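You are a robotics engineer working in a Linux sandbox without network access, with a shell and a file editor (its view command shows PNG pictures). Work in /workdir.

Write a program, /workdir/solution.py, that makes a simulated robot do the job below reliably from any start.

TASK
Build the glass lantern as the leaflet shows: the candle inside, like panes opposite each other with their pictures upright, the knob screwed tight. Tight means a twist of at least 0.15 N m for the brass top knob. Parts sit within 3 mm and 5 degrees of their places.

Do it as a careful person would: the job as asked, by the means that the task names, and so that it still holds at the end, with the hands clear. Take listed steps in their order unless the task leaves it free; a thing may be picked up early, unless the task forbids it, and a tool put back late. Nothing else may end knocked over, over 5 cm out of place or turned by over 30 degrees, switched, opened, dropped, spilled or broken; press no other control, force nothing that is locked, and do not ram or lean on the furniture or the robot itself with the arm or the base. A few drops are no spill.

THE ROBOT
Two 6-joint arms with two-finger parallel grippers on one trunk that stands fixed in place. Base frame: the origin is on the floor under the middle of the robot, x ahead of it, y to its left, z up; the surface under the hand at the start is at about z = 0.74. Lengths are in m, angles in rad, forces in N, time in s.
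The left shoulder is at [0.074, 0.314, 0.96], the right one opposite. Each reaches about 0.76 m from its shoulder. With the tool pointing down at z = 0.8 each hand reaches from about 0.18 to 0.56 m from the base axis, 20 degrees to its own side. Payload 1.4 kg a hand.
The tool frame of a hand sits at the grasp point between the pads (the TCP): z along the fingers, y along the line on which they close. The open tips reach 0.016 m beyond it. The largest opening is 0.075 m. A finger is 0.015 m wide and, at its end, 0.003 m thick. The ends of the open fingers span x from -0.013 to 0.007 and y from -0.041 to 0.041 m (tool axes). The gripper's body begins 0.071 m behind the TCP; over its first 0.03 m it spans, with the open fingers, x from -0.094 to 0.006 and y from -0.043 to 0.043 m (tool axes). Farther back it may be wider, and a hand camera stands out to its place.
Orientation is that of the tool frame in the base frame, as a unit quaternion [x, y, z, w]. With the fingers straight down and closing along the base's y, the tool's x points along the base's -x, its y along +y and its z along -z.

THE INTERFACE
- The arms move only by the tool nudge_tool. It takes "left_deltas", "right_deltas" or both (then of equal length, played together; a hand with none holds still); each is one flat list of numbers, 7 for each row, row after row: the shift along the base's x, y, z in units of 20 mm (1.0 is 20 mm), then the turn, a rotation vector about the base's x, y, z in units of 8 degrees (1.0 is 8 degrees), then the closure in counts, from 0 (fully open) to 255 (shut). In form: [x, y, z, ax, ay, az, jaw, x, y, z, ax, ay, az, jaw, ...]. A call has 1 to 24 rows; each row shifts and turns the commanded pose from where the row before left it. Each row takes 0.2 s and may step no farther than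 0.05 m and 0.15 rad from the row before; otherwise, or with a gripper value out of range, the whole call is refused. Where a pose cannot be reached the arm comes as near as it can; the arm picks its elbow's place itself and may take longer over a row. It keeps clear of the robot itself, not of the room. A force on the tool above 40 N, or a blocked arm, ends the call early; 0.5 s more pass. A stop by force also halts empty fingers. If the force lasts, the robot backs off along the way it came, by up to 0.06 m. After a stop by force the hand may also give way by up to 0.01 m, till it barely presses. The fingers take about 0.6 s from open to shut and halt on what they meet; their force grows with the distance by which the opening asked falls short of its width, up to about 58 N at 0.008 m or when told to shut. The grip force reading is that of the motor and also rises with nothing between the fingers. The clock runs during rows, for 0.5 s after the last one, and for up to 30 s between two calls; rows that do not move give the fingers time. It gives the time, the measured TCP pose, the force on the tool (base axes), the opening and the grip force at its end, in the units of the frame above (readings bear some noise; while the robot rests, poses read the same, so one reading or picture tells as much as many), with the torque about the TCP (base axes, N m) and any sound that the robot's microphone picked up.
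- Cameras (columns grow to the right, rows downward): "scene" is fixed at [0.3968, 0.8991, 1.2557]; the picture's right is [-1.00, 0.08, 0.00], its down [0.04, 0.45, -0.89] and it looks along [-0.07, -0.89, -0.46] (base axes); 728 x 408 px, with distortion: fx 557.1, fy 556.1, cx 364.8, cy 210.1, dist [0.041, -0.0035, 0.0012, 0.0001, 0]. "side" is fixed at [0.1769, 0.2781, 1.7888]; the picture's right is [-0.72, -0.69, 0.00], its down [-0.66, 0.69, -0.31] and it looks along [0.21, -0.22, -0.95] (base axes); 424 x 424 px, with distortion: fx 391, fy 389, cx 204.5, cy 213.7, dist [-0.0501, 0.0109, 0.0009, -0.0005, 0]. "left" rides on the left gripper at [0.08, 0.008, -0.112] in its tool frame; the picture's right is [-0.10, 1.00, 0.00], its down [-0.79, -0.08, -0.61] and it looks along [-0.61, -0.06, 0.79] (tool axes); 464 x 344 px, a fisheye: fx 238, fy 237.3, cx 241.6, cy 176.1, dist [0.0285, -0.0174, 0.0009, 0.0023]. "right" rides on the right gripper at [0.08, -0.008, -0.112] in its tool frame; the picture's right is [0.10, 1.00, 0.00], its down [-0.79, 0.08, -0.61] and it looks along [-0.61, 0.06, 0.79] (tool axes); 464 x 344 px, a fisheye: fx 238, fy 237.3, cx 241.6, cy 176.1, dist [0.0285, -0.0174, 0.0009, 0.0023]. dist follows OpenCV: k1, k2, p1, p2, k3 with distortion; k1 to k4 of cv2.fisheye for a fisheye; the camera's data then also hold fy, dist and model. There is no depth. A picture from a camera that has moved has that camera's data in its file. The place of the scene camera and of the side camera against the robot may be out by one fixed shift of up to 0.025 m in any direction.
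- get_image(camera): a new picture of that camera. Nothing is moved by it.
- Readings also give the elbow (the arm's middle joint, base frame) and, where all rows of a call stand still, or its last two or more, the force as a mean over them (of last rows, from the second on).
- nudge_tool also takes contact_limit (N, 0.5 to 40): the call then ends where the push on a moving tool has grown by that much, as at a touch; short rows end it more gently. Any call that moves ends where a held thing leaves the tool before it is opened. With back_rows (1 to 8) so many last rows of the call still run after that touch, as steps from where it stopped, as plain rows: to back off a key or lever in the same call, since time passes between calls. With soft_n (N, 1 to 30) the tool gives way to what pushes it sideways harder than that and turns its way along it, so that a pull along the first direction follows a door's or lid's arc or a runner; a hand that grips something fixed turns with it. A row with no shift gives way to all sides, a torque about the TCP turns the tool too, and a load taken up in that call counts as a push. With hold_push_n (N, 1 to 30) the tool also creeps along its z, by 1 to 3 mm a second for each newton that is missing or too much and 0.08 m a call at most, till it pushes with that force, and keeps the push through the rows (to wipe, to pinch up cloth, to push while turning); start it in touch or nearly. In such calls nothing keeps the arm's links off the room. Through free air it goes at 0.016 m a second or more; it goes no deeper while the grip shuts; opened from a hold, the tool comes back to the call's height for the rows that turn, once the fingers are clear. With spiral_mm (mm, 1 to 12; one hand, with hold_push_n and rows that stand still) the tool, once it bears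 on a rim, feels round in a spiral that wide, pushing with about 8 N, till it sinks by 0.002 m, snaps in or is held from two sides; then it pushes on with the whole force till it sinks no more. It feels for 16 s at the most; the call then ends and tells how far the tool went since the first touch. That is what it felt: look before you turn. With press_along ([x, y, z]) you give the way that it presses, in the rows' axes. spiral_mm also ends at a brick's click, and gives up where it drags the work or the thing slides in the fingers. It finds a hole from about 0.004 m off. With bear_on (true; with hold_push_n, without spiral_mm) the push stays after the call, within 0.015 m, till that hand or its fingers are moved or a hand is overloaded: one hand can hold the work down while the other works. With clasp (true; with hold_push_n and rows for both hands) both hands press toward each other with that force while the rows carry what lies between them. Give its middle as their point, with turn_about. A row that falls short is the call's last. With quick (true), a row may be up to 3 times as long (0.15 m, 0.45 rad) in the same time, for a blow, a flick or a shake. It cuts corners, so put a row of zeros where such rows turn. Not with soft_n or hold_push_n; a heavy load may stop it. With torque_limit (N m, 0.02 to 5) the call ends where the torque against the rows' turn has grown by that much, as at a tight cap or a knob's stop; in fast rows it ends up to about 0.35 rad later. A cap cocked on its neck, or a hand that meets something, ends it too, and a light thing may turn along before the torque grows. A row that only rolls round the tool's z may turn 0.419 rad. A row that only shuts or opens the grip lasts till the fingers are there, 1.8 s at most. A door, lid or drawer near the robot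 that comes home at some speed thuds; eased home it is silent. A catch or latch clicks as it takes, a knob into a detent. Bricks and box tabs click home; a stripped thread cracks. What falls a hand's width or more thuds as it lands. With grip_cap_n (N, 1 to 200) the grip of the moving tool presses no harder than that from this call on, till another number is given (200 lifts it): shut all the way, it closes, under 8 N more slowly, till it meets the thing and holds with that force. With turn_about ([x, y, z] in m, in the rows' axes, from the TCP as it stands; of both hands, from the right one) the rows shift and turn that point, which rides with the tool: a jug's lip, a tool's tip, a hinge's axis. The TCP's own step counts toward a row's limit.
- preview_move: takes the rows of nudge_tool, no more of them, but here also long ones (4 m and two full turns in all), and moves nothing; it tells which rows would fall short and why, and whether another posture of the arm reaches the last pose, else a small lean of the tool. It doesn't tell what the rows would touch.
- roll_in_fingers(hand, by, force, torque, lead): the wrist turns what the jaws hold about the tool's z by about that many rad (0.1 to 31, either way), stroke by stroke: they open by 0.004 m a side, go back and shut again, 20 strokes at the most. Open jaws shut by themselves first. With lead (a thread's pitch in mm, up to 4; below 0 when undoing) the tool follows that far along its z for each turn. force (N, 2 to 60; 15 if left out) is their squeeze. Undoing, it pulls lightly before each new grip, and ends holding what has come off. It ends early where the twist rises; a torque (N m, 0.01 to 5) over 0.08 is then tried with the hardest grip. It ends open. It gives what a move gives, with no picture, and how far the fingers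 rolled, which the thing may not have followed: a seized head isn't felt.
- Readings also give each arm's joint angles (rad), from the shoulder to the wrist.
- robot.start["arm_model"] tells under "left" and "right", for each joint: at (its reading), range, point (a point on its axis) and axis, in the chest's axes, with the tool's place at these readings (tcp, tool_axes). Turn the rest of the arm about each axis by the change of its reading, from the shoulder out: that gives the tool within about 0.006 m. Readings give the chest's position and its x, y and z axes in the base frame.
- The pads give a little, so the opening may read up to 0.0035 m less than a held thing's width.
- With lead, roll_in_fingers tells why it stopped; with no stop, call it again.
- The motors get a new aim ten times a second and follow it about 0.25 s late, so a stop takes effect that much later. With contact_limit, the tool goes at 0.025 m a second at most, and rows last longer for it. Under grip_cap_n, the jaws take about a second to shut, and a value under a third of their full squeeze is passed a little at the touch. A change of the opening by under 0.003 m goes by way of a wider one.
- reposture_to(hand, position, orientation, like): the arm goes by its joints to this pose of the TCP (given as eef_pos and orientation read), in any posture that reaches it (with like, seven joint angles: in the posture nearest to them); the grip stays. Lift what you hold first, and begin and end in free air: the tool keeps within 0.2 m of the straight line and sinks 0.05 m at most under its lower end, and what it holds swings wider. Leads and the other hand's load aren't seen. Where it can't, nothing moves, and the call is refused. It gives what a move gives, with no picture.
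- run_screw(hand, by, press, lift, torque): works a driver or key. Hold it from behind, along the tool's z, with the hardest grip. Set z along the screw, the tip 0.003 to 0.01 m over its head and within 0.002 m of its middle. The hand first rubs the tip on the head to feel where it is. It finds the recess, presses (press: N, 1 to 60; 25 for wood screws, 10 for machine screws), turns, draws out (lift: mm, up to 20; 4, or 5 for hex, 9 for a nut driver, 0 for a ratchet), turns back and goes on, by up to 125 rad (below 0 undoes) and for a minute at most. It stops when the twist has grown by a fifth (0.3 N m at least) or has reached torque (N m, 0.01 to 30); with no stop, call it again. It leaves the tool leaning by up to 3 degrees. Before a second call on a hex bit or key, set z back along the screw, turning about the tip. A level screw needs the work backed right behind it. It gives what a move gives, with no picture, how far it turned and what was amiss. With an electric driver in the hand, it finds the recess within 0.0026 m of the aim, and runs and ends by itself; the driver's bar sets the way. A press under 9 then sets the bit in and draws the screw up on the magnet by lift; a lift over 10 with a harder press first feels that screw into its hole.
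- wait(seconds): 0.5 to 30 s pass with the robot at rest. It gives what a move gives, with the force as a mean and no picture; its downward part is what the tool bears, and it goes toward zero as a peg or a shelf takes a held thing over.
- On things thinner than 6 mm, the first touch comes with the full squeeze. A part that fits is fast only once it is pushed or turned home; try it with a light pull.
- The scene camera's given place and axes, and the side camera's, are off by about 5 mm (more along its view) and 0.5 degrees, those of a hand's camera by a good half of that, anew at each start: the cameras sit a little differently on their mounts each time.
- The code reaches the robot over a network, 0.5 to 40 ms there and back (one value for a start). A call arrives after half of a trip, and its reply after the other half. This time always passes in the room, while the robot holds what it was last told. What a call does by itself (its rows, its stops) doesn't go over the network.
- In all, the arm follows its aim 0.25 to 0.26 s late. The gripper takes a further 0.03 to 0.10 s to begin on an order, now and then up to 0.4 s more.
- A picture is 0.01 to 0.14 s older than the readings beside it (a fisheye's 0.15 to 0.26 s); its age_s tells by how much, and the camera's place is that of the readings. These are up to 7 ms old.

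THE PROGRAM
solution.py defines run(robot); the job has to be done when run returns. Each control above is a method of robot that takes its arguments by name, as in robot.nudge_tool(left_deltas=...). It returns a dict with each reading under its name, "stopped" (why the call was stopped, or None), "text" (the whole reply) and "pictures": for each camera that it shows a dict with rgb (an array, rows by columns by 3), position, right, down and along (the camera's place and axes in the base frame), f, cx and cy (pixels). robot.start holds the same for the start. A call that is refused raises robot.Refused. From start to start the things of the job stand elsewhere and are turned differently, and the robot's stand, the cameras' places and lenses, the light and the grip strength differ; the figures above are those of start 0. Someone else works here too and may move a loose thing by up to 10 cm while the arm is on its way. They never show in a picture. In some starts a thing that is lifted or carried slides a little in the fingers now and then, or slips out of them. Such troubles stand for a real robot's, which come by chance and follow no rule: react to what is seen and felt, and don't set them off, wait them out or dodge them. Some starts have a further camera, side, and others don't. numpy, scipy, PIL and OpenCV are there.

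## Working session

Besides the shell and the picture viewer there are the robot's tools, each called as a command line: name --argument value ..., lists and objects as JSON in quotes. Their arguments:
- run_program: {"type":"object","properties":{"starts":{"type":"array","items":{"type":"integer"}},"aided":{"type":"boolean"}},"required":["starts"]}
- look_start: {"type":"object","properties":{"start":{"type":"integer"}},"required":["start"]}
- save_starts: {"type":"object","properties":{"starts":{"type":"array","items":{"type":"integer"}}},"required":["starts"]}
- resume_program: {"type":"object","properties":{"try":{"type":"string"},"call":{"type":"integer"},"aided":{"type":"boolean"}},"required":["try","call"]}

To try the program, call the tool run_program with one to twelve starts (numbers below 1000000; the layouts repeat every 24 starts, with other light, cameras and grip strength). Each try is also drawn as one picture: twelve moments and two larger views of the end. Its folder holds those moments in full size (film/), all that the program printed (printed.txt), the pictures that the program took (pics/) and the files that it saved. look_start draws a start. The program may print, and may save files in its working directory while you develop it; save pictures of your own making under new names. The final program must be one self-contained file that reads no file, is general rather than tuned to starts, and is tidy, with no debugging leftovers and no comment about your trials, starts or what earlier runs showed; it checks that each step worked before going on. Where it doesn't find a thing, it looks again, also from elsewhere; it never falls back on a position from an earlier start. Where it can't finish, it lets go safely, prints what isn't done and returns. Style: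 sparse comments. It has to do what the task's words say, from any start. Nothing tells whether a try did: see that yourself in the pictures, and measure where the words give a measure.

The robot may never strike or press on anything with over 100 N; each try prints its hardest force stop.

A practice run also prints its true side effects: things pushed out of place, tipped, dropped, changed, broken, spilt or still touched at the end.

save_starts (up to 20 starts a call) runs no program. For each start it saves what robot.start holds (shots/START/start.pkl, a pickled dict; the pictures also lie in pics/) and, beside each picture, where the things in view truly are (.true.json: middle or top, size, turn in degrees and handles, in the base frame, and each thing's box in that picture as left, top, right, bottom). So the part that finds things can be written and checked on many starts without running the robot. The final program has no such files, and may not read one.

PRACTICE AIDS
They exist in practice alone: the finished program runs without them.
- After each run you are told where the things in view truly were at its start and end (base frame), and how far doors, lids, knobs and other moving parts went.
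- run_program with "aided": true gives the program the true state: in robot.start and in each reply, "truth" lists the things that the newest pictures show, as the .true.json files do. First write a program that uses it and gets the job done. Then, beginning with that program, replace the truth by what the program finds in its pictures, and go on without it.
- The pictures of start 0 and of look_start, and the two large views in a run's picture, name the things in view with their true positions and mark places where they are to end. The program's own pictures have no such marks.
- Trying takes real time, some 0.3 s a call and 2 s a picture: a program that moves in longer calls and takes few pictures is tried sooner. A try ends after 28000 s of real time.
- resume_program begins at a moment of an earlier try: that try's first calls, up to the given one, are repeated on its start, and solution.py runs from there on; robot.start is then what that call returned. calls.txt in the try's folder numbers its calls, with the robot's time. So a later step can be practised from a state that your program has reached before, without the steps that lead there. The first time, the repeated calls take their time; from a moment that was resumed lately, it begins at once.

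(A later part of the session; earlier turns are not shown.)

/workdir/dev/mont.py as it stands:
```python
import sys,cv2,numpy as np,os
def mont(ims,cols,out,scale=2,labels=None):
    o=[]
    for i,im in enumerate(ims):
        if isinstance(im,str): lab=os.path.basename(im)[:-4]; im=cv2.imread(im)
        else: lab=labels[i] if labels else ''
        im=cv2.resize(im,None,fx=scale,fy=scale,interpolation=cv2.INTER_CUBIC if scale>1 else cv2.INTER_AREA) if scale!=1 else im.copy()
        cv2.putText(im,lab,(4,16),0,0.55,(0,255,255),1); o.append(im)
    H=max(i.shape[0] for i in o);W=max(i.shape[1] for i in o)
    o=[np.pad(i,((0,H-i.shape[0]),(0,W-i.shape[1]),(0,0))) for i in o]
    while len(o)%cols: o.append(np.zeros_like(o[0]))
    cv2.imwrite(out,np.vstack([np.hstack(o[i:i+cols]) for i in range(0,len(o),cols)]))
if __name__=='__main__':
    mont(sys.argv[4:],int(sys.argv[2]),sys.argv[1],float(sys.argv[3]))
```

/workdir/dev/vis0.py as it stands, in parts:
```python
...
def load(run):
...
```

run_program --starts '[24,25,26,27,28,29,30,31,32,33,34,35]' --aided true

```text
start 24: the program ran to its end; ended at 61 s after 38 calls; force stops 0; side effects: none; picture: runs/006_start24/film.png
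truly, at the start (base frame, m): lantern plinth middle [0.543, 0.082, 0.753], turned 158.0 degrees; grooved post middle [0.347, 0.305, 0.818], turned -93.0 degrees; grooved post middle [0.411, 0.302, 0.818], turned -93.0 degrees; grooved post middle [0.475, 0.299, 0.818], turned -93.0 degrees; grooved post middle [0.539, 0.296, 0.818], turned -93.0 degrees; sand dollar pane middle [0.419, 0.422, 0.805], turned -93.0 degrees; starfish pane middle [0.356, 0.425, 0.805], turned -93.0 degrees; starfish pane middle [0.483, 0.419, 0.805], turned -93.0 degrees; sand dollar pane middle [0.547, 0.416, 0.805], turned -93.0 degrees; brass candle cup middle [0.399, 0.103, 0.752], turned 119.0 degrees; stub candle middle [0.553, -0.298, 0.77], turned -100.0 degrees; lantern roof middle [0.515, -0.147, 0.781], turned 126.0 degrees; copper cowl middle [0.485, -0.372, 0.755], turned 166.0 degrees; brass top knob middle [0.393, -0.071, 0.754], turned 88.0 degrees; roof board middle [0.448, -0.23, 0.746], turned -90.0 degrees; pane board middle [0.446, 0.38, 0.749], turned -93.0 degrees
truly, at the end (base frame, m): lantern plinth middle [0.543, 0.082, 0.753], turned 158.0 degrees; grooved post middle [0.347, 0.305, 0.818], turned -93.0 degrees; grooved post middle [0.411, 0.302, 0.818], turned -93.0 degrees; grooved post middle [0.475, 0.299, 0.818], turned -93.0 degrees; grooved post middle [0.539, 0.296, 0.818], turned -93.0 degrees; sand dollar pane middle [0.419, 0.422, 0.805], turned -93.0 degrees; starfish pane middle [0.356, 0.425, 0.805], turned -93.0 degrees; starfish pane middle [0.483, 0.419, 0.805], turned -93.0 degrees; sand dollar pane middle [0.547, 0.416, 0.805], turned -93.0 degrees; brass candle cup middle [0.399, 0.103, 0.752], turned 119.0 degrees; stub candle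 middle [0.553, -0.298, 0.77], turned -100.0 degrees; lantern roof middle [0.515, -0.147, 0.781], turned 126.0 degrees; copper cowl middle [0.485, -0.372, 0.755], turned 166.0 degrees; brass top knob middle [0.393, -0.071, 0.754], turned 88.0 degrees; pane board middle [0.446, 0.38, 0.749], turned -93.0 degrees; roof board middle [0.448, -0.23, 0.746], turned -90.0 degrees

start 25: the program ran to its end; ended at 63 s after 38 calls; force stops 0; side effects: none; picture: runs/006_start25/film.png
truly, at the start (base frame, m): lantern plinth middle [0.411, 0.021, 0.753], turned -126.0 degrees; grooved post middle [0.402, 0.19, 0.818], turned -90.0 degrees; grooved post middle [0.466, 0.19, 0.818], turned -90.0 degrees; grooved post middle [0.53, 0.19, 0.818], turned -90.0 degrees; grooved post middle [0.594, 0.19, 0.818], turned -90.0 degrees; sand dollar pane middle [0.469, 0.31, 0.805], turned -90.0 degrees; starfish pane middle [0.405, 0.31, 0.805], turned -90.0 degrees; starfish pane middle [0.533, 0.31, 0.805], turned -90.0 degrees; sand dollar pane middle [0.597, 0.31, 0.805], turned -90.0 degrees; brass candle cup middle [0.396, -0.154, 0.752], turned -81.0 degrees; stub candle middle [0.452, -0.471, 0.764], turned 82.0 degrees; lantern roof middle [0.575, -0.237, 0.781], turned 145.0 degrees; copper cowl middle [0.337, -0.392, 0.754], turned 110.0 degrees; brass top knob middle [0.354, -0.269, 0.754], turned 113.0 degrees; pane board middle [0.498, 0.27, 0.749], turned -90.0 degrees; roof board middle [0.498, -0.33, 0.746], turned -90.0 degrees
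truly, at the end (base frame, m): lantern plinth middle [0.411, 0.021, 0.753], turned -126.0 degrees; grooved post middle [0.402, 0.19, 0.818], turned -90.0 degrees; grooved post middle [0.466, 0.19, 0.818], turned -90.0 degrees; grooved post middle [0.53, 0.19, 0.818], turned -90.0 degrees; grooved post middle [0.594, 0.19, 0.818], turned -90.0 degrees; sand dollar pane middle [0.469, 0.31, 0.805], turned -90.0 degrees; starfish pane middle [0.405, 0.31, 0.805], turned -90.0 degrees; starfish pane middle [0.533, 0.31, 0.805], turned -90.0 degrees; sand dollar pane middle [0.597, 0.31, 0.805], turned -90.0 degrees; brass candle cup middle [0.396, -0.154, 0.752], turned -81.0 degrees; stub candle middle [0.452, -0.471, 0.764], turned 82.0 degrees; lantern roof middle [0.575, -0.237, 0.781], turned 145.0 degrees; copper cowl middle [0.337, -0.392, 0.754], turned 110.0 degrees; brass top knob middle [0.354, -0.269, 0.754], turned 113.0 degrees; roof board middle [0.498, -0.33, 0.746], turned -90.0 degrees; pane board middle [0.498, 0.27, 0.749], turned -90.0 degrees

start 26: the program ran to its end; ended at 64 s after 38 calls; force stops 0; side effects: none; picture: runs/006_start26/film.png
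truly, at the start (base frame, m): lantern plinth middle [0.487, 0.12, 0.753], turned 119.0 degrees; grooved post middle [0.399, 0.28, 0.818], turned -87.0 degrees; grooved post middle [0.463, 0.283, 0.818], turned -87.0 degrees; grooved post middle [0.527, 0.285, 0.818], turned -87.0 degrees; grooved post middle [0.591, 0.288, 0.818], turned -87.0 degrees; sand dollar pane middle [0.461, 0.403, 0.805], turned -87.0 degrees; starfish pane middle [0.397, 0.4, 0.805], turned -87.0 degrees; starfish pane middle [0.525, 0.405, 0.805], turned -87.0 degrees; sand dollar pane middle [0.589, 0.408, 0.805], turned -87.0 degrees; brass candle cup middle [0.351, -0.047, 0.752], turned -145.0 degrees; stub candle middle [0.367, -0.277, 0.77], turned -86.0 degrees; lantern roof middle [0.548, -0.19, 0.781], turned -90.0 degrees; copper cowl middle [0.545, -0.41, 0.748], turned 121.0 degrees; brass top knob middle [0.532, -0.064, 0.754], turned 147.0 degrees; roof board middle [0.498, -0.23, 0.746], turned -90.0 degrees; pane board middle [0.492, 0.364, 0.749], turned -87.0 degrees
truly, at the end (base frame, m): lantern plinth middle [0.487, 0.12, 0.753], turned 119.0 degrees; grooved post middle [0.399, 0.28, 0.818], turned -87.0 degrees; grooved post middle [0.463, 0.283, 0.818], turned -87.0 degrees; grooved post middle [0.527, 0.285, 0.818], turned -87.0 degrees; grooved post middle [0.591, 0.288, 0.818], turned -87.0 degrees; sand dollar pane middle [0.461, 0.403, 0.805], turned -87.0 degrees; starfish pane middle [0.397, 0.4, 0.805], turned -87.0 degrees; starfish pane middle [0.525, 0.405, 0.805], turned -87.0 degrees; sand dollar pane middle [0.589, 0.408, 0.805], turned -87.0 degrees; brass candle cup middle [0.351, -0.047, 0.752], turned -145.0 degrees; stub candle middle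 [0.367, -0.277, 0.77], turned -86.0 degrees; lantern roof middle [0.548, -0.19, 0.781], turned -90.0 degrees; copper cowl middle [0.545, -0.41, 0.748], turned 121.0 degrees; brass top knob middle [0.532, -0.064, 0.754], turned 147.0 degrees; pane board middle [0.492, 0.364, 0.749], turned -87.0 degrees; roof board middle [0.498, -0.23, 0.746], turned -90.0 degrees

start 27: the program ran to its end; ended at 64 s after 38 calls; force stops 0; side effects: none; picture: runs/006_start27/film.png
truly, at the start (base frame, m): lantern plinth middle [0.365, 0.042, 0.753], turned -20.0 degrees; grooved post middle [0.352, 0.24, 0.818], turned -90.0 degrees; grooved post middle [0.416, 0.24, 0.818], turned -90.0 degrees; grooved post middle [0.48, 0.24, 0.818], turned -90.0 degrees; grooved post middle [0.544, 0.24, 0.818], turned -90.0 degrees; sand dollar pane middle [0.419, 0.36, 0.805], turned -90.0 degrees; starfish pane middle [0.355, 0.36, 0.805], turned -90.0 degrees; starfish pane middle [0.483, 0.36, 0.805], turned -90.0 degrees; sand dollar pane middle [0.547, 0.36, 0.805], turned -90.0 degrees; brass candle cup middle [0.364, -0.354, 0.764], turned 54.0 degrees; stub candle middle [0.54, -0.083, 0.758], turned -46.0 degrees; lantern roof middle [0.565, -0.201, 0.781], turned 95.0 degrees; copper cowl middle [0.356, -0.098, 0.748], turned -69.0 degrees; brass top knob middle [0.646, -0.287, 0.754], turned 133.0 degrees; roof board middle [0.448, -0.28, 0.746], turned -90.0 degrees; pane board middle [0.448, 0.32, 0.749], turned -90.0 degrees
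truly, at the end (base frame, m): lantern plinth middle [0.365, 0.042, 0.753], turned -20.0 degrees; grooved post middle [0.352, 0.24, 0.818], turned -90.0 degrees; grooved post middle [0.416, 0.24, 0.818], turned -90.0 degrees; grooved post middle [0.48, 0.24, 0.818], turned -90.0 degrees; grooved post middle [0.544, 0.24, 0.818], turned -90.0 degrees; sand dollar pane middle [0.419, 0.36, 0.805], turned -90.0 degrees; starfish pane middle [0.355, 0.36, 0.805], turned -90.0 degrees; starfish pane middle [0.483, 0.36, 0.805], turned -90.0 degrees; sand dollar pane middle [0.547, 0.36, 0.805], turned -90.0 degrees; brass candle cup middle [0.364, -0.354, 0.764], turned 54.0 degrees; stub candle middle [0.54, -0.083, 0.758], turned -46.0 degrees; lantern roof middle [0.565, -0.201, 0.781], turned 95.0 degrees; copper cowl middle [0.356, -0.098, 0.748], turned -69.0 degrees; brass top knob middle [0.646, -0.287, 0.754], turned 133.0 degrees; pane board middle [0.448, 0.32, 0.749], turned -90.0 degrees; roof board middle [0.448, -0.28, 0.746], turned -90.0 degrees

start 28: the program ran to its end; ended at 65 s after 38 calls; force stops 0; side effects: none; picture: runs/006_start28/film.png
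truly, at the start (base frame, m): lantern plinth middle [0.438, 0.148, 0.753], turned 141.0 degrees; grooved post middle [0.3, 0.36, 0.818], turned -88.0 degrees; grooved post middle [0.364, 0.362, 0.818], turned -88.0 degrees; grooved post middle [0.428, 0.364, 0.818], turned -88.0 degrees; grooved post middle [0.492, 0.367, 0.818], turned -88.0 degrees; sand dollar pane middle [0.363, 0.482, 0.805], turned -88.0 degrees; starfish pane middle [0.299, 0.48, 0.805], turned -88.0 degrees; starfish pane middle [0.427, 0.484, 0.805], turned -88.0 degrees; sand dollar pane middle [0.491, 0.487, 0.805], turned -88.0 degrees; brass candle cup middle [0.266, 0.127, 0.752], turned -178.0 degrees; stub candle middle [0.318, -0.088, 0.77], turned -151.0 degrees; lantern roof middle [0.478, -0.055, 0.781], turned -144.0 degrees; copper cowl middle [0.407, -0.269, 0.76], turned 87.0 degrees; brass top knob middle [0.376, -0.201, 0.766], turned -43.0 degrees; roof board middle [0.398, -0.18, 0.746], turned -90.0 degrees; pane board middle [0.393, 0.443, 0.749], turned -88.0 degrees
truly, at the end (base frame, m): lantern plinth middle [0.438, 0.148, 0.753], turned 141.0 degrees; grooved post middle [0.3, 0.36, 0.818], turned -88.0 degrees; grooved post middle [0.364, 0.362, 0.818], turned -88.0 degrees; grooved post middle [0.428, 0.364, 0.818], turned -88.0 degrees; grooved post middle [0.492, 0.367, 0.818], turned -88.0 degrees; sand dollar pane middle [0.363, 0.482, 0.805], turned -88.0 degrees; starfish pane middle [0.299, 0.48, 0.805], turned -88.0 degrees; starfish pane middle [0.427, 0.484, 0.805], turned -88.0 degrees; sand dollar pane middle [0.491, 0.487, 0.805], turned -88.0 degrees; brass candle cup middle [0.266, 0.127, 0.752], turned -178.0 degrees; stub candle middle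 [0.318, -0.088, 0.77], turned -151.0 degrees; lantern roof middle [0.478, -0.055, 0.781], turned -144.0 degrees; copper cowl middle [0.407, -0.269, 0.76], turned 87.0 degrees; brass top knob middle [0.376, -0.201, 0.766], turned -43.0 degrees; pane board middle [0.393, 0.443, 0.749], turned -88.0 degrees; roof board middle [0.398, -0.18, 0.746], turned -90.0 degrees

start 29: the program ran to its end; ended at 62 s after 38 calls; force stops 0; side effects: none; picture: runs/006_start29/film.png
truly, at the start (base frame, m): lantern plinth middle [0.422, 0.068, 0.753], turned -126.0 degrees; grooved post middle [0.402, 0.34, 0.818], turned -90.0 degrees; grooved post middle [0.466, 0.34, 0.818], turned -90.0 degrees; grooved post middle [0.53, 0.34, 0.818], turned -90.0 degrees; grooved post middle [0.594, 0.34, 0.818], turned -90.0 degrees; sand dollar pane middle [0.469, 0.46, 0.805], turned -90.0 degrees; starfish pane middle [0.405, 0.46, 0.805], turned -90.0 degrees; starfish pane middle [0.533, 0.46, 0.805], turned -90.0 degrees; sand dollar pane middle [0.597, 0.46, 0.805], turned -90.0 degrees; brass candle cup middle [0.643, 0.046, 0.752], turned 13.0 degrees; stub candle middle [0.578, -0.017, 0.76], turned 6.0 degrees; lantern roof middle [0.546, -0.175, 0.781], turned 91.0 degrees; copper cowl middle [0.385, -0.271, 0.76], turned 45.0 degrees; brass top knob middle [0.458, -0.321, 0.754], turned -80.0 degrees; roof board middle [0.498, -0.18, 0.746], turned -90.0 degrees; pane board middle [0.498, 0.42, 0.749], turned -90.0 degrees
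truly, at the end (base frame, m): lantern plinth middle [0.422, 0.068, 0.753], turned -126.0 degrees; grooved post middle [0.402, 0.34, 0.818], turned -90.0 degrees; grooved post middle [0.466, 0.34, 0.818], turned -90.0 degrees; grooved post middle [0.53, 0.34, 0.818], turned -90.0 degrees; grooved post middle [0.594, 0.34, 0.818], turned -90.0 degrees; sand dollar pane middle [0.469, 0.46, 0.805], turned -90.0 degrees; starfish pane middle [0.405, 0.46, 0.805], turned -90.0 degrees; starfish pane middle [0.533, 0.46, 0.805], turned -90.0 degrees; sand dollar pane middle [0.597, 0.46, 0.805], turned -90.0 degrees; brass candle cup middle [0.643, 0.046, 0.752], turned 13.0 degrees; stub candle middle [0.578, -0.017, 0.76], turned 6.0 degrees; lantern roof middle [0.546, -0.175, 0.781], turned 91.0 degrees; copper cowl middle [0.385, -0.271, 0.76], turned 45.0 degrees; brass top knob middle [0.458, -0.321, 0.754], turned -80.0 degrees; pane board middle [0.498, 0.42, 0.749], turned -90.0 degrees

start 30: the program ran to its end; ended at 62 s after 38 calls; force stops 0; side effects: none; picture: runs/006_start30/film.png
truly, at the start (base frame, m): lantern plinth middle [0.564, 0.089, 0.753], turned -39.0 degrees; grooved post middle [0.404, 0.303, 0.818], turned -85.0 degrees; grooved post middle [0.468, 0.308, 0.818], turned -85.0 degrees; grooved post middle [0.532, 0.313, 0.818], turned -85.0 degrees; grooved post middle [0.596, 0.318, 0.818], turned -85.0 degrees; sand dollar pane middle [0.462, 0.427, 0.805], turned -85.0 degrees; starfish pane middle [0.398, 0.422, 0.805], turned -85.0 degrees; starfish pane middle [0.526, 0.432, 0.805], turned -85.0 degrees; sand dollar pane middle [0.589, 0.438, 0.805], turned -85.0 degrees; brass candle cup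 middle [0.36, 0.078, 0.752], turned 52.0 degrees; stub candle middle [0.469, -0.083, 0.758], turned 159.0 degrees; lantern roof middle [0.434, -0.309, 0.781], turned -169.0 degrees; copper cowl middle [0.586, -0.365, 0.756], turned 31.0 degrees; brass top knob middle [0.662, -0.28, 0.754], turned -158.0 degrees; pane board middle [0.494, 0.39, 0.749], turned -85.0 degrees; roof board middle [0.498, -0.23, 0.746], turned -90.0 degrees
truly, at the end (base frame, m): lantern plinth middle [0.564, 0.089, 0.753], turned -39.0 degrees; grooved post middle [0.404, 0.303, 0.818], turned -85.0 degrees; grooved post middle [0.468, 0.308, 0.818], turned -85.0 degrees; grooved post middle [0.532, 0.313, 0.818], turned -85.0 degrees; grooved post middle [0.596, 0.318, 0.818], turned -85.0 degrees; sand dollar pane middle [0.462, 0.427, 0.805], turned -85.0 degrees; starfish pane middle [0.398, 0.422, 0.805], turned -85.0 degrees; starfish pane middle [0.526, 0.432, 0.805], turned -85.0 degrees; sand dollar pane middle [0.589, 0.438, 0.805], turned -85.0 degrees; brass candle cup middle [0.36, 0.078, 0.752], turned 52.0 degrees; stub candle middle [0.469, -0.083, 0.758], turned 159.0 degrees; lantern roof middle [0.434, -0.309, 0.781], turned -169.0 degrees; copper cowl middle [0.586, -0.365, 0.756], turned 31.0 degrees; brass top knob middle [0.662, -0.28, 0.754], turned -158.0 degrees; pane board middle [0.494, 0.39, 0.749], turned -85.0 degrees; roof board middle [0.498, -0.23, 0.746], turned -90.0 degrees

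start 31: the program ran to its end; ended at 62 s after 38 calls; force stops 0; side effects: none; picture: runs/006_start31/film.png
truly, at the start (base frame, m): lantern plinth middle [0.539, -0.015, 0.753], turned -84.0 degrees; grooved post middle [0.347, 0.142, 0.818], turned -92.0 degrees; grooved post middle [0.411, 0.141, 0.818], turned -92.0 degrees; grooved post middle [0.475, 0.139, 0.818], turned -92.0 degrees; grooved post middle [0.539, 0.137, 0.818], turned -92.0 degrees; sand dollar pane middle [0.418, 0.261, 0.805], turned -92.0 degrees; starfish pane middle [0.354, 0.262, 0.805], turned -92.0 degrees; starfish pane middle [0.482, 0.259, 0.805], turned -92.0 degrees; sand dollar pane middle [0.546, 0.257, 0.805], turned -92.0 degrees; brass candle cup middle [0.28, -0.202, 0.752], turned -9.0 degrees; stub candle middle [0.45, -0.462, 0.77], turned 20.0 degrees; lantern roof middle [0.511, -0.301, 0.781], turned -151.0 degrees; copper cowl middle [0.337, -0.475, 0.76], turned 0.0 degrees; brass top knob middle [0.575, -0.519, 0.754], turned 113.0 degrees; roof board middle [0.461, -0.376, 0.746], turned -93.0 degrees; pane board middle [0.446, 0.22, 0.749], turned -92.0 degrees
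truly, at the end (base frame, m): lantern plinth middle [0.539, -0.015, 0.753], turned -84.0 degrees; grooved post middle [0.347, 0.142, 0.818], turned -92.0 degrees; grooved post middle [0.411, 0.141, 0.818], turned -92.0 degrees; grooved post middle [0.475, 0.139, 0.818], turned -92.0 degrees; grooved post middle [0.539, 0.137, 0.818], turned -92.0 degrees; sand dollar pane middle [0.418, 0.261, 0.805], turned -92.0 degrees; starfish pane middle [0.354, 0.262, 0.805], turned -92.0 degrees; starfish pane middle [0.482, 0.259, 0.805], turned -92.0 degrees; sand dollar pane middle [0.546, 0.257, 0.805], turned -92.0 degrees; brass candle cup middle [0.28, -0.202, 0.752], turned -9.0 degrees; stub candle middle [0.45, -0.462, 0.77], turned 20.0 degrees; lantern roof middle [0.511, -0.301, 0.781], turned -151.0 degrees; copper cowl middle [0.337, -0.475, 0.76], turned 0.0 degrees; brass top knob middle [0.575, -0.519, 0.754], turned 113.0 degrees; roof board middle [0.461, -0.376, 0.746], turned -93.0 degrees; pane board middle [0.446, 0.22, 0.749], turned -92.0 degrees

start 32: the program ran to its end; ended at 64 s after 38 calls; force stops 0; side effects: none; picture: runs/006_start32/film.png
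truly, at the start (base frame, m): lantern plinth middle [0.409, 0.143, 0.753], turned 132.0 degrees; grooved post middle [0.304, 0.343, 0.818], turned -86.0 degrees; grooved post middle [0.368, 0.347, 0.818], turned -86.0 degrees; grooved post middle [0.432, 0.351, 0.818], turned -86.0 degrees; grooved post middle [0.496, 0.355, 0.818], turned -86.0 degrees; sand dollar pane middle [0.363, 0.467, 0.805], turned -86.0 degrees; starfish pane middle [0.3, 0.463, 0.805], turned -86.0 degrees; starfish pane middle [0.427, 0.471, 0.805], turned -86.0 degrees; sand dollar pane middle [0.491, 0.475, 0.805], turned -86.0 degrees; brass candle cup middle [0.233, 0.22, 0.752], turned 40.0 degrees; stub candle middle [0.236, 0.051, 0.758], turned 133.0 degrees; lantern roof middle [0.502, -0.039, 0.778], turned -93.0 degrees; copper cowl middle [0.486, -0.286, 0.76], turned 165.0 degrees; brass top knob middle [0.232, -0.14, 0.754], turned -42.0 degrees; pane board middle [0.395, 0.429, 0.749], turned -86.0 degrees; roof board middle [0.404, -0.18, 0.746], turned -90.0 degrees
truly, at the end (base frame, m): lantern plinth middle [0.409, 0.143, 0.753], turned 132.0 degrees; grooved post middle [0.304, 0.343, 0.818], turned -86.0 degrees; grooved post middle [0.368, 0.347, 0.818], turned -86.0 degrees; grooved post middle [0.432, 0.351, 0.818], turned -86.0 degrees; grooved post middle [0.496, 0.355, 0.818], turned -86.0 degrees; sand dollar pane middle [0.363, 0.467, 0.805], turned -86.0 degrees; starfish pane middle [0.3, 0.463, 0.805], turned -86.0 degrees; starfish pane middle [0.427, 0.471, 0.805], turned -86.0 degrees; sand dollar pane middle [0.491, 0.475, 0.805], turned -86.0 degrees; brass candle cup middle [0.233, 0.22, 0.752], turned 40.0 degrees; stub candle middle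 [0.236, 0.051, 0.758], turned 133.0 degrees; lantern roof middle [0.502, -0.039, 0.778], turned -93.0 degrees; copper cowl middle [0.486, -0.286, 0.76], turned 165.0 degrees; brass top knob middle [0.232, -0.14, 0.754], turned -42.0 degrees; pane board middle [0.395, 0.429, 0.749], turned -86.0 degrees; roof board middle [0.404, -0.18, 0.746], turned -90.0 degrees

start 33: the program ran to its end; ended at 65 s after 38 calls; force stops 0; side effects: none; picture: runs/006_start33/film.png
truly, at the start (base frame, m): lantern plinth middle [0.475, 0.099, 0.753], turned 157.0 degrees; grooved post middle [0.302, 0.34, 0.818], turned -90.0 degrees; grooved post middle [0.366, 0.34, 0.818], turned -90.0 degrees; grooved post middle [0.43, 0.34, 0.818], turned -90.0 degrees; grooved post middle [0.494, 0.34, 0.818], turned -90.0 degrees; sand dollar pane middle [0.369, 0.46, 0.805], turned -90.0 degrees; starfish pane middle [0.305, 0.46, 0.805], turned -90.0 degrees; starfish pane middle [0.433, 0.46, 0.805], turned -90.0 degrees; sand dollar pane middle [0.497, 0.46, 0.805], turned -90.0 degrees; brass candle cup middle [0.288, -0.007, 0.752], turned -176.0 degrees; stub candle middle [0.23, -0.124, 0.758], turned 94.0 degrees; lantern roof middle [0.448, -0.14, 0.781], turned -90.0 degrees; copper cowl middle [0.544, -0.288, 0.757], turned 79.0 degrees; brass top knob middle [0.562, -0.194, 0.754], turned 12.0 degrees; pane board middle [0.398, 0.42, 0.749], turned -90.0 degrees; roof board middle [0.398, -0.18, 0.746], turned -90.0 degrees
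truly, at the end (base frame, m): lantern plinth middle [0.475, 0.099, 0.753], turned 157.0 degrees; grooved post middle [0.302, 0.34, 0.818], turned -90.0 degrees; grooved post middle [0.366, 0.34, 0.818], turned -90.0 degrees; grooved post middle [0.43, 0.34, 0.818], turned -90.0 degrees; grooved post middle [0.494, 0.34, 0.818], turned -90.0 degrees; sand dollar pane middle [0.369, 0.46, 0.805], turned -90.0 degrees; starfish pane middle [0.305, 0.46, 0.805], turned -90.0 degrees; starfish pane middle [0.433, 0.46, 0.805], turned -90.0 degrees; sand dollar pane middle [0.497, 0.46, 0.805], turned -90.0 degrees; brass candle cup middle [0.288, -0.007, 0.752], turned -176.0 degrees; stub candle middle [0.23, -0.124, 0.758], turned 94.0 degrees; lantern roof middle [0.448, -0.14, 0.781], turned -90.0 degrees; copper cowl middle [0.544, -0.288, 0.757], turned 79.0 degrees; brass top knob middle [0.562, -0.194, 0.754], turned 12.0 degrees; pane board middle [0.398, 0.42, 0.749], turned -90.0 degrees; roof board middle [0.398, -0.18, 0.746], turned -90.0 degrees

start 34: the program ran to its end; ended at 64 s after 38 calls; force stops 0; side effects: none; picture: runs/006_start34/film.png
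truly, at the start (base frame, m): lantern plinth middle [0.493, 0.101, 0.753], turned 147.0 degrees; grooved post middle [0.352, 0.29, 0.818], turned -90.0 degrees; grooved post middle [0.416, 0.29, 0.818], turned -90.0 degrees; grooved post middle [0.48, 0.29, 0.818], turned -90.0 degrees; grooved post middle [0.544, 0.29, 0.818], turned -90.0 degrees; sand dollar pane middle [0.419, 0.41, 0.805], turned -90.0 degrees; starfish pane middle [0.355, 0.41, 0.805], turned -90.0 degrees; starfish pane middle [0.483, 0.41, 0.805], turned -90.0 degrees; sand dollar pane middle [0.547, 0.41, 0.805], turned -90.0 degrees; brass candle cup middle [0.471, -0.302, 0.764], turned -23.0 degrees; stub candle middle [0.334, -0.027, 0.758], turned -13.0 degrees; lantern roof middle [0.508, -0.097, 0.78], turned 73.0 degrees; copper cowl middle [0.386, -0.354, 0.759], turned -95.0 degrees; brass top knob middle [0.601, -0.284, 0.754], turned 67.0 degrees; roof board middle [0.448, -0.23, 0.746], turned -90.0 degrees; pane board middle [0.448, 0.37, 0.749], turned -90.0 degrees
truly, at the end (base frame, m): lantern plinth middle [0.493, 0.101, 0.753], turned 147.0 degrees; grooved post middle [0.352, 0.29, 0.818], turned -90.0 degrees; grooved post middle [0.416, 0.29, 0.818], turned -90.0 degrees; grooved post middle [0.48, 0.29, 0.818], turned -90.0 degrees; grooved post middle [0.544, 0.29, 0.818], turned -90.0 degrees; sand dollar pane middle [0.419, 0.41, 0.805], turned -90.0 degrees; starfish pane middle [0.355, 0.41, 0.805], turned -90.0 degrees; starfish pane middle [0.483, 0.41, 0.805], turned -90.0 degrees; sand dollar pane middle [0.547, 0.41, 0.805], turned -90.0 degrees; brass candle cup middle [0.471, -0.302, 0.764], turned -23.0 degrees; stub candle middle [0.334, -0.027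, 0.758], turned -13.0 degrees; lantern roof middle [0.508, -0.097, 0.78], turned 73.0 degrees; copper cowl middle [0.386, -0.354, 0.759], turned -95.0 degrees; brass top knob middle [0.601, -0.284, 0.754], turned 67.0 degrees; pane board middle [0.448, 0.37, 0.749], turned -90.0 degrees; roof board middle [0.448, -0.23, 0.746], turned -90.0 degrees

start 35: the program ran to its end; ended at 64 s after 38 calls; force stops 0; side effects: none; picture: runs/006_start35/film.png
truly, at the start (base frame, m): lantern plinth middle [0.351, 0.065, 0.753], turned -20.0 degrees; grooved post middle [0.355, 0.259, 0.818], turned -86.0 degrees; grooved post middle [0.419, 0.263, 0.818], turned -86.0 degrees; grooved post middle [0.483, 0.268, 0.818], turned -86.0 degrees; grooved post middle [0.547, 0.272, 0.818], turned -86.0 degrees; sand dollar pane middle [0.414, 0.383, 0.805], turned -86.0 degrees; starfish pane middle [0.35, 0.379, 0.805], turned -86.0 degrees; starfish pane middle [0.478, 0.388, 0.805], turned -86.0 degrees; sand dollar pane middle [0.542, 0.392, 0.805], turned -86.0 degrees; brass candle cup middle [0.414, -0.123, 0.752], turned -64.0 degrees; stub candle middle [0.389, -0.42, 0.764], turned 164.0 degrees; lantern roof middle [0.371, -0.277, 0.781], turned -50.0 degrees; copper cowl middle [0.572, -0.23, 0.76], turned 178.0 degrees; brass top knob middle [0.577, -0.427, 0.754], turned 110.0 degrees; pane board middle [0.446, 0.345, 0.749], turned -86.0 degrees; roof board middle [0.448, -0.28, 0.746], turned -90.0 degrees
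truly, at the end (base frame, m): lantern plinth middle [0.351, 0.065, 0.753], turned -20.0 degrees; grooved post middle [0.355, 0.259, 0.818], turned -86.0 degrees; grooved post middle [0.419, 0.263, 0.818], turned -86.0 degrees; grooved post middle [0.483, 0.268, 0.818], turned -86.0 degrees; grooved post middle [0.547, 0.272, 0.818], turned -86.0 degrees; sand dollar pane middle [0.414, 0.383, 0.805], turned -86.0 degrees; starfish pane middle [0.35, 0.379, 0.805], turned -86.0 degrees; starfish pane middle [0.478, 0.388, 0.805], turned -86.0 degrees; sand dollar pane middle [0.542, 0.392, 0.805], turned -86.0 degrees; brass candle cup middle [0.414, -0.123, 0.752], turned -64.0 degrees; stub candle middle [0.389, -0.42, 0.764], turned 164.0 degrees; lantern roof middle [0.371, -0.277, 0.781], turned -50.0 degrees; copper cowl middle [0.572, -0.23, 0.76], turned 178.0 degrees; brass top knob middle [0.577, -0.427, 0.754], turned 110.0 degrees; pane board middle [0.446, 0.345, 0.749], turned -86.0 degrees; roof board middle [0.448, -0.28, 0.746], turned -90.0 degrees
```

```bash
cd /workdir; python dev/mont.py v/a.png 4 1 $(ls runs/006_start29/pics/*.png | grep -v 000_ | sort); python - <<'E'
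import pickle,numpy as np
for s in range(24,36):
    L=pickle.load(open(f'/workdir/runs/006_start{s}/log.pkl','rb'));o=[]
    for n,k,r in L:
        if n=='get_image':
            im=r['pictures'][k['camera']]['rgb'];o.append(np.median(im[285:325,200:280].reshape(-1,3),0).astype(int)[1])
    print(s,np.array(o),open(f'/workdir/runs/006_start{s}/printed.txt').read()[:200])
E
```

```text
24 [53 38 37 29 34 29 35 43 51 39 40 37 40 35 43 52] 
25 [38 34 34 24 27 26 34 40 35 32 32 27 29 28 30 40] 
26 [45 36 35 28 29 26 33 41 47 45 36 38 42 36 42 50] 
27 [41 30 32 26 28 27 31 46 66 69 53 60 56 61 67 83] 
28 [52 40 38 29 32 29 40 46 44 41 41 44 43 42 44 46] 
29 [55 37 41 32 34 31 37 43 51 47 38 45 43 40 46 47] 
30 [42 38 35 29 26 27 32 40 45 38 36 32 38 33 34 40] 
31 [56 38 27 21 26 30 43 56 38 35 33 38 35 35 36 45] 
32 [43 31 32 25 26 26 26 42 43 45 42 41 47 37 39 52] 
33 [46 35 35 29 27 27 34 49 33 22 24 21 28 19 32 33] 
34 [56 37 46 32 34 36 39 49 46 44 37 42 46 43 44 44] 
35 [49 36 34 29 32 31 37 49 43 35 32 34 43 40 42 46] 
```

View /workdir/v/a.png

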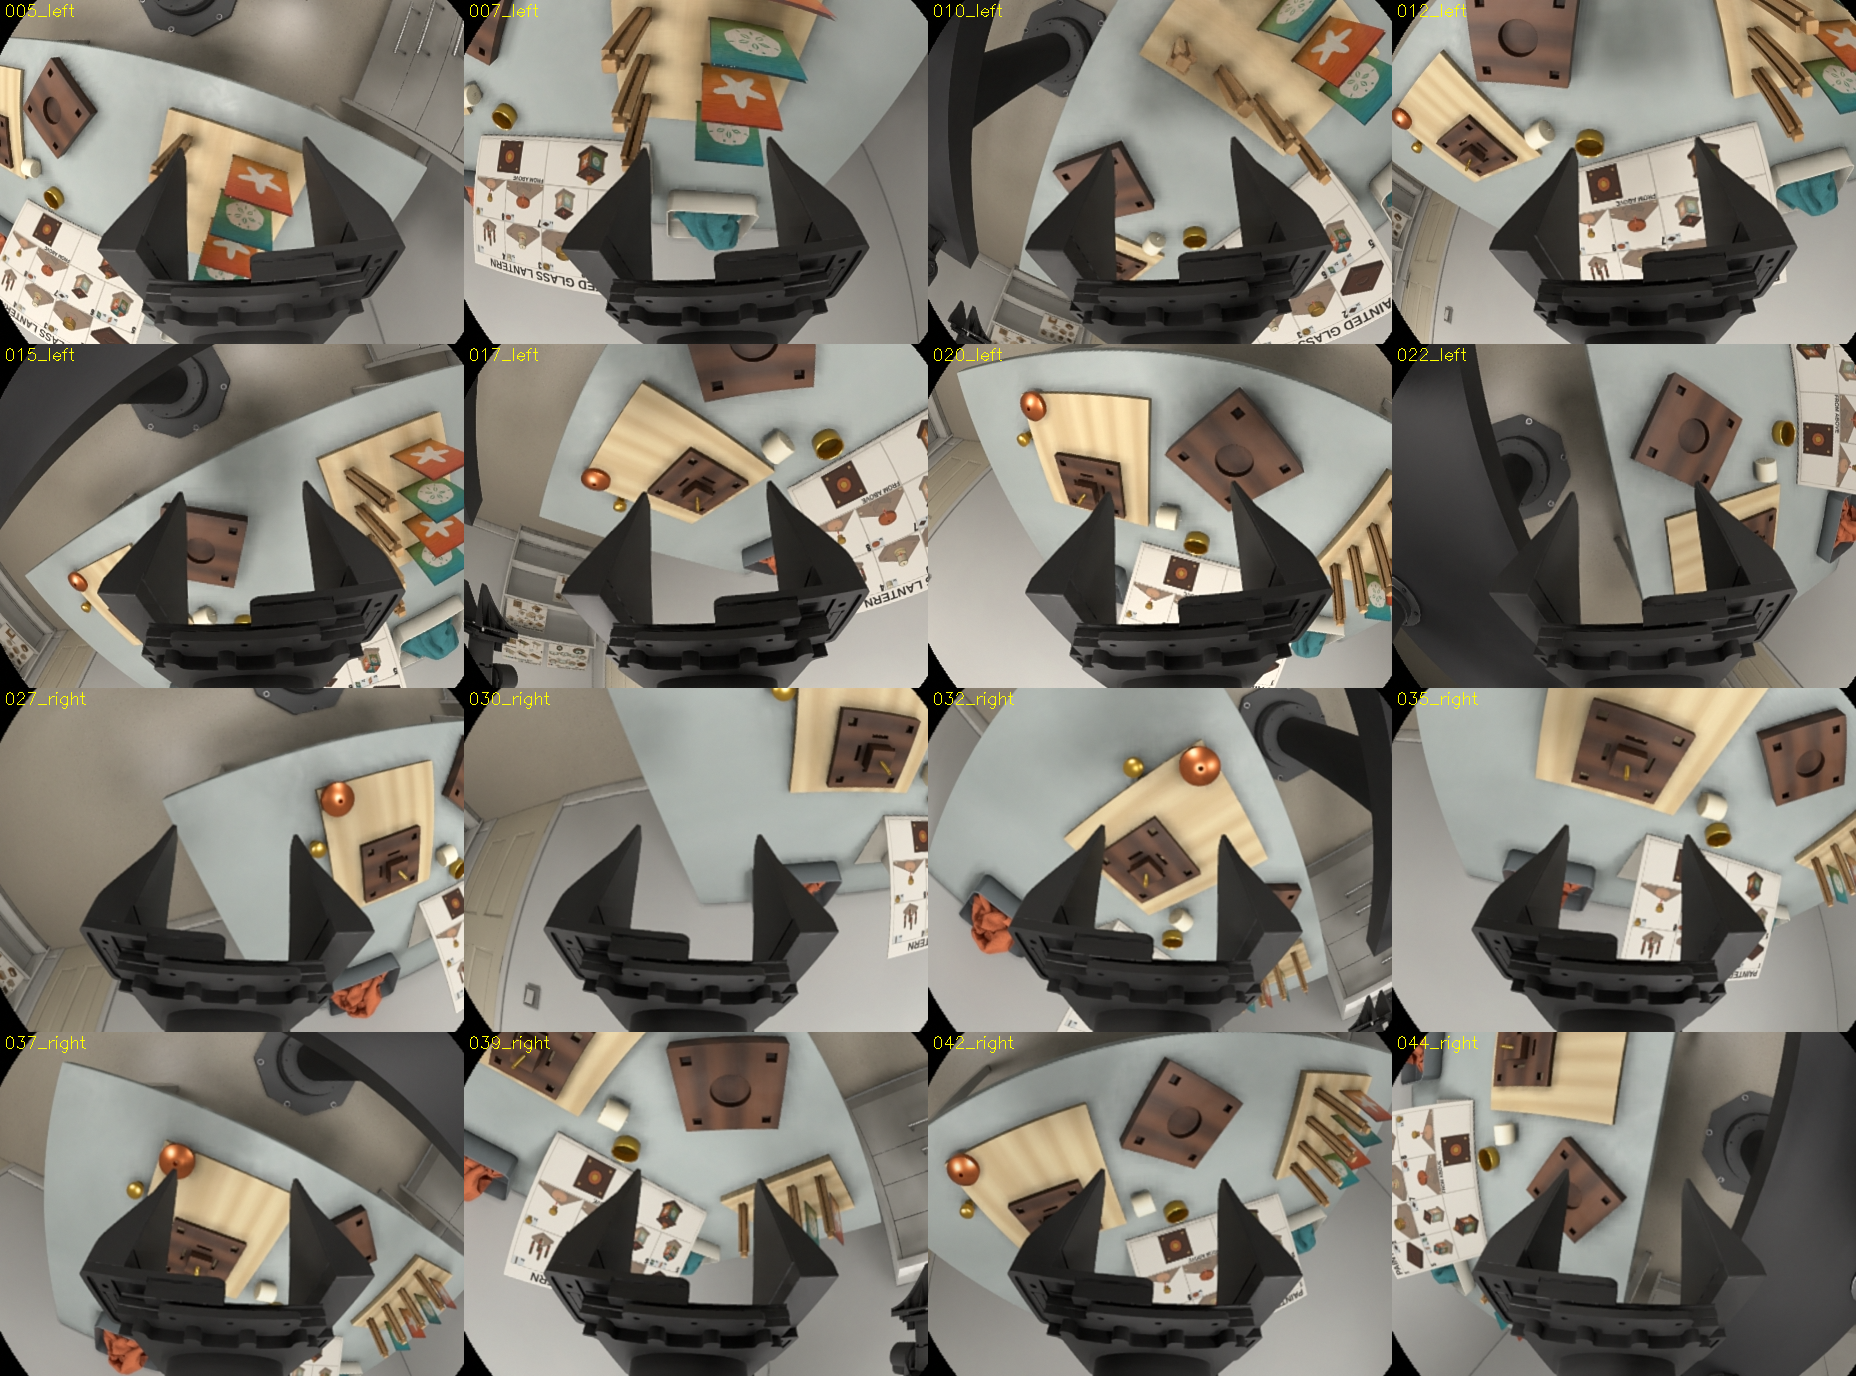

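```bash
cd /workdir; python /tmp/j.py 2>&1 | tail -32
```

```text
[[  4.8   1.5  12.6]
 [  7.1   7.1 -19.5]
 [ 10.4  21.4 -60.4]
 [  6.1  23.3 -66.4]] 1.7795861645230606 2.1892684227670367
-1 [ -3.7 -35.7   9.6]
-1 [-48.2 -35.7 -50.6]
1 [-1.4 39.3  4.5]
1 [-36.   39.3 -42.1]
-1 [ 13.7 -35.7 -70.7]
1 [ 18.   39.3 -74.2]
[[  6.7   3.   12. ]
 [  6.2   7.2  -9.5]
 [  6.2  12.3 -23.1]
 [  6.5  22.1 -47.6]
 [  9.3  22.6 -58.6]
 [  5.1  23.8 -65.8]
 [-13.   -0.    7.8]
 [-17.8   0.1   1. ]
 [  9.6  -0.3  11.8]] 0.30106984910724516 1.7444752603769302
left [ 0.85 -0.49  0.16  0.14 -1.1  -1.12] [1.58 1.49 3.35 1.46 1.58 2.48]
right [-0.79  0.39 -0.25 -0.66  2.48  2.71] [1.37 1.41 2.37 1.62 1.49 1.66]
[[-0.66  0.17 -1.87  1.37 -3.63 -5.76]
 [ 0.78 -0.15  1.91  1.13  2.53  0.57]
 [-1.72 -1.88  3.02  1.11 -1.54  3.57]
 [-2.6   2.9  -2.23  0.13 -1.82  2.98]
 [-2.73 -0.78  1.11 -0.33 -0.44 -1.13]
 [-2.13 -0.6  -0.53  0.7   3.45  5.5 ]
 [ 1.49 -0.48  0.61 -0.18 -0.8  -6.75]
 [ 0.74 -0.21  1.65  0.38  2.37  4.24]]
```

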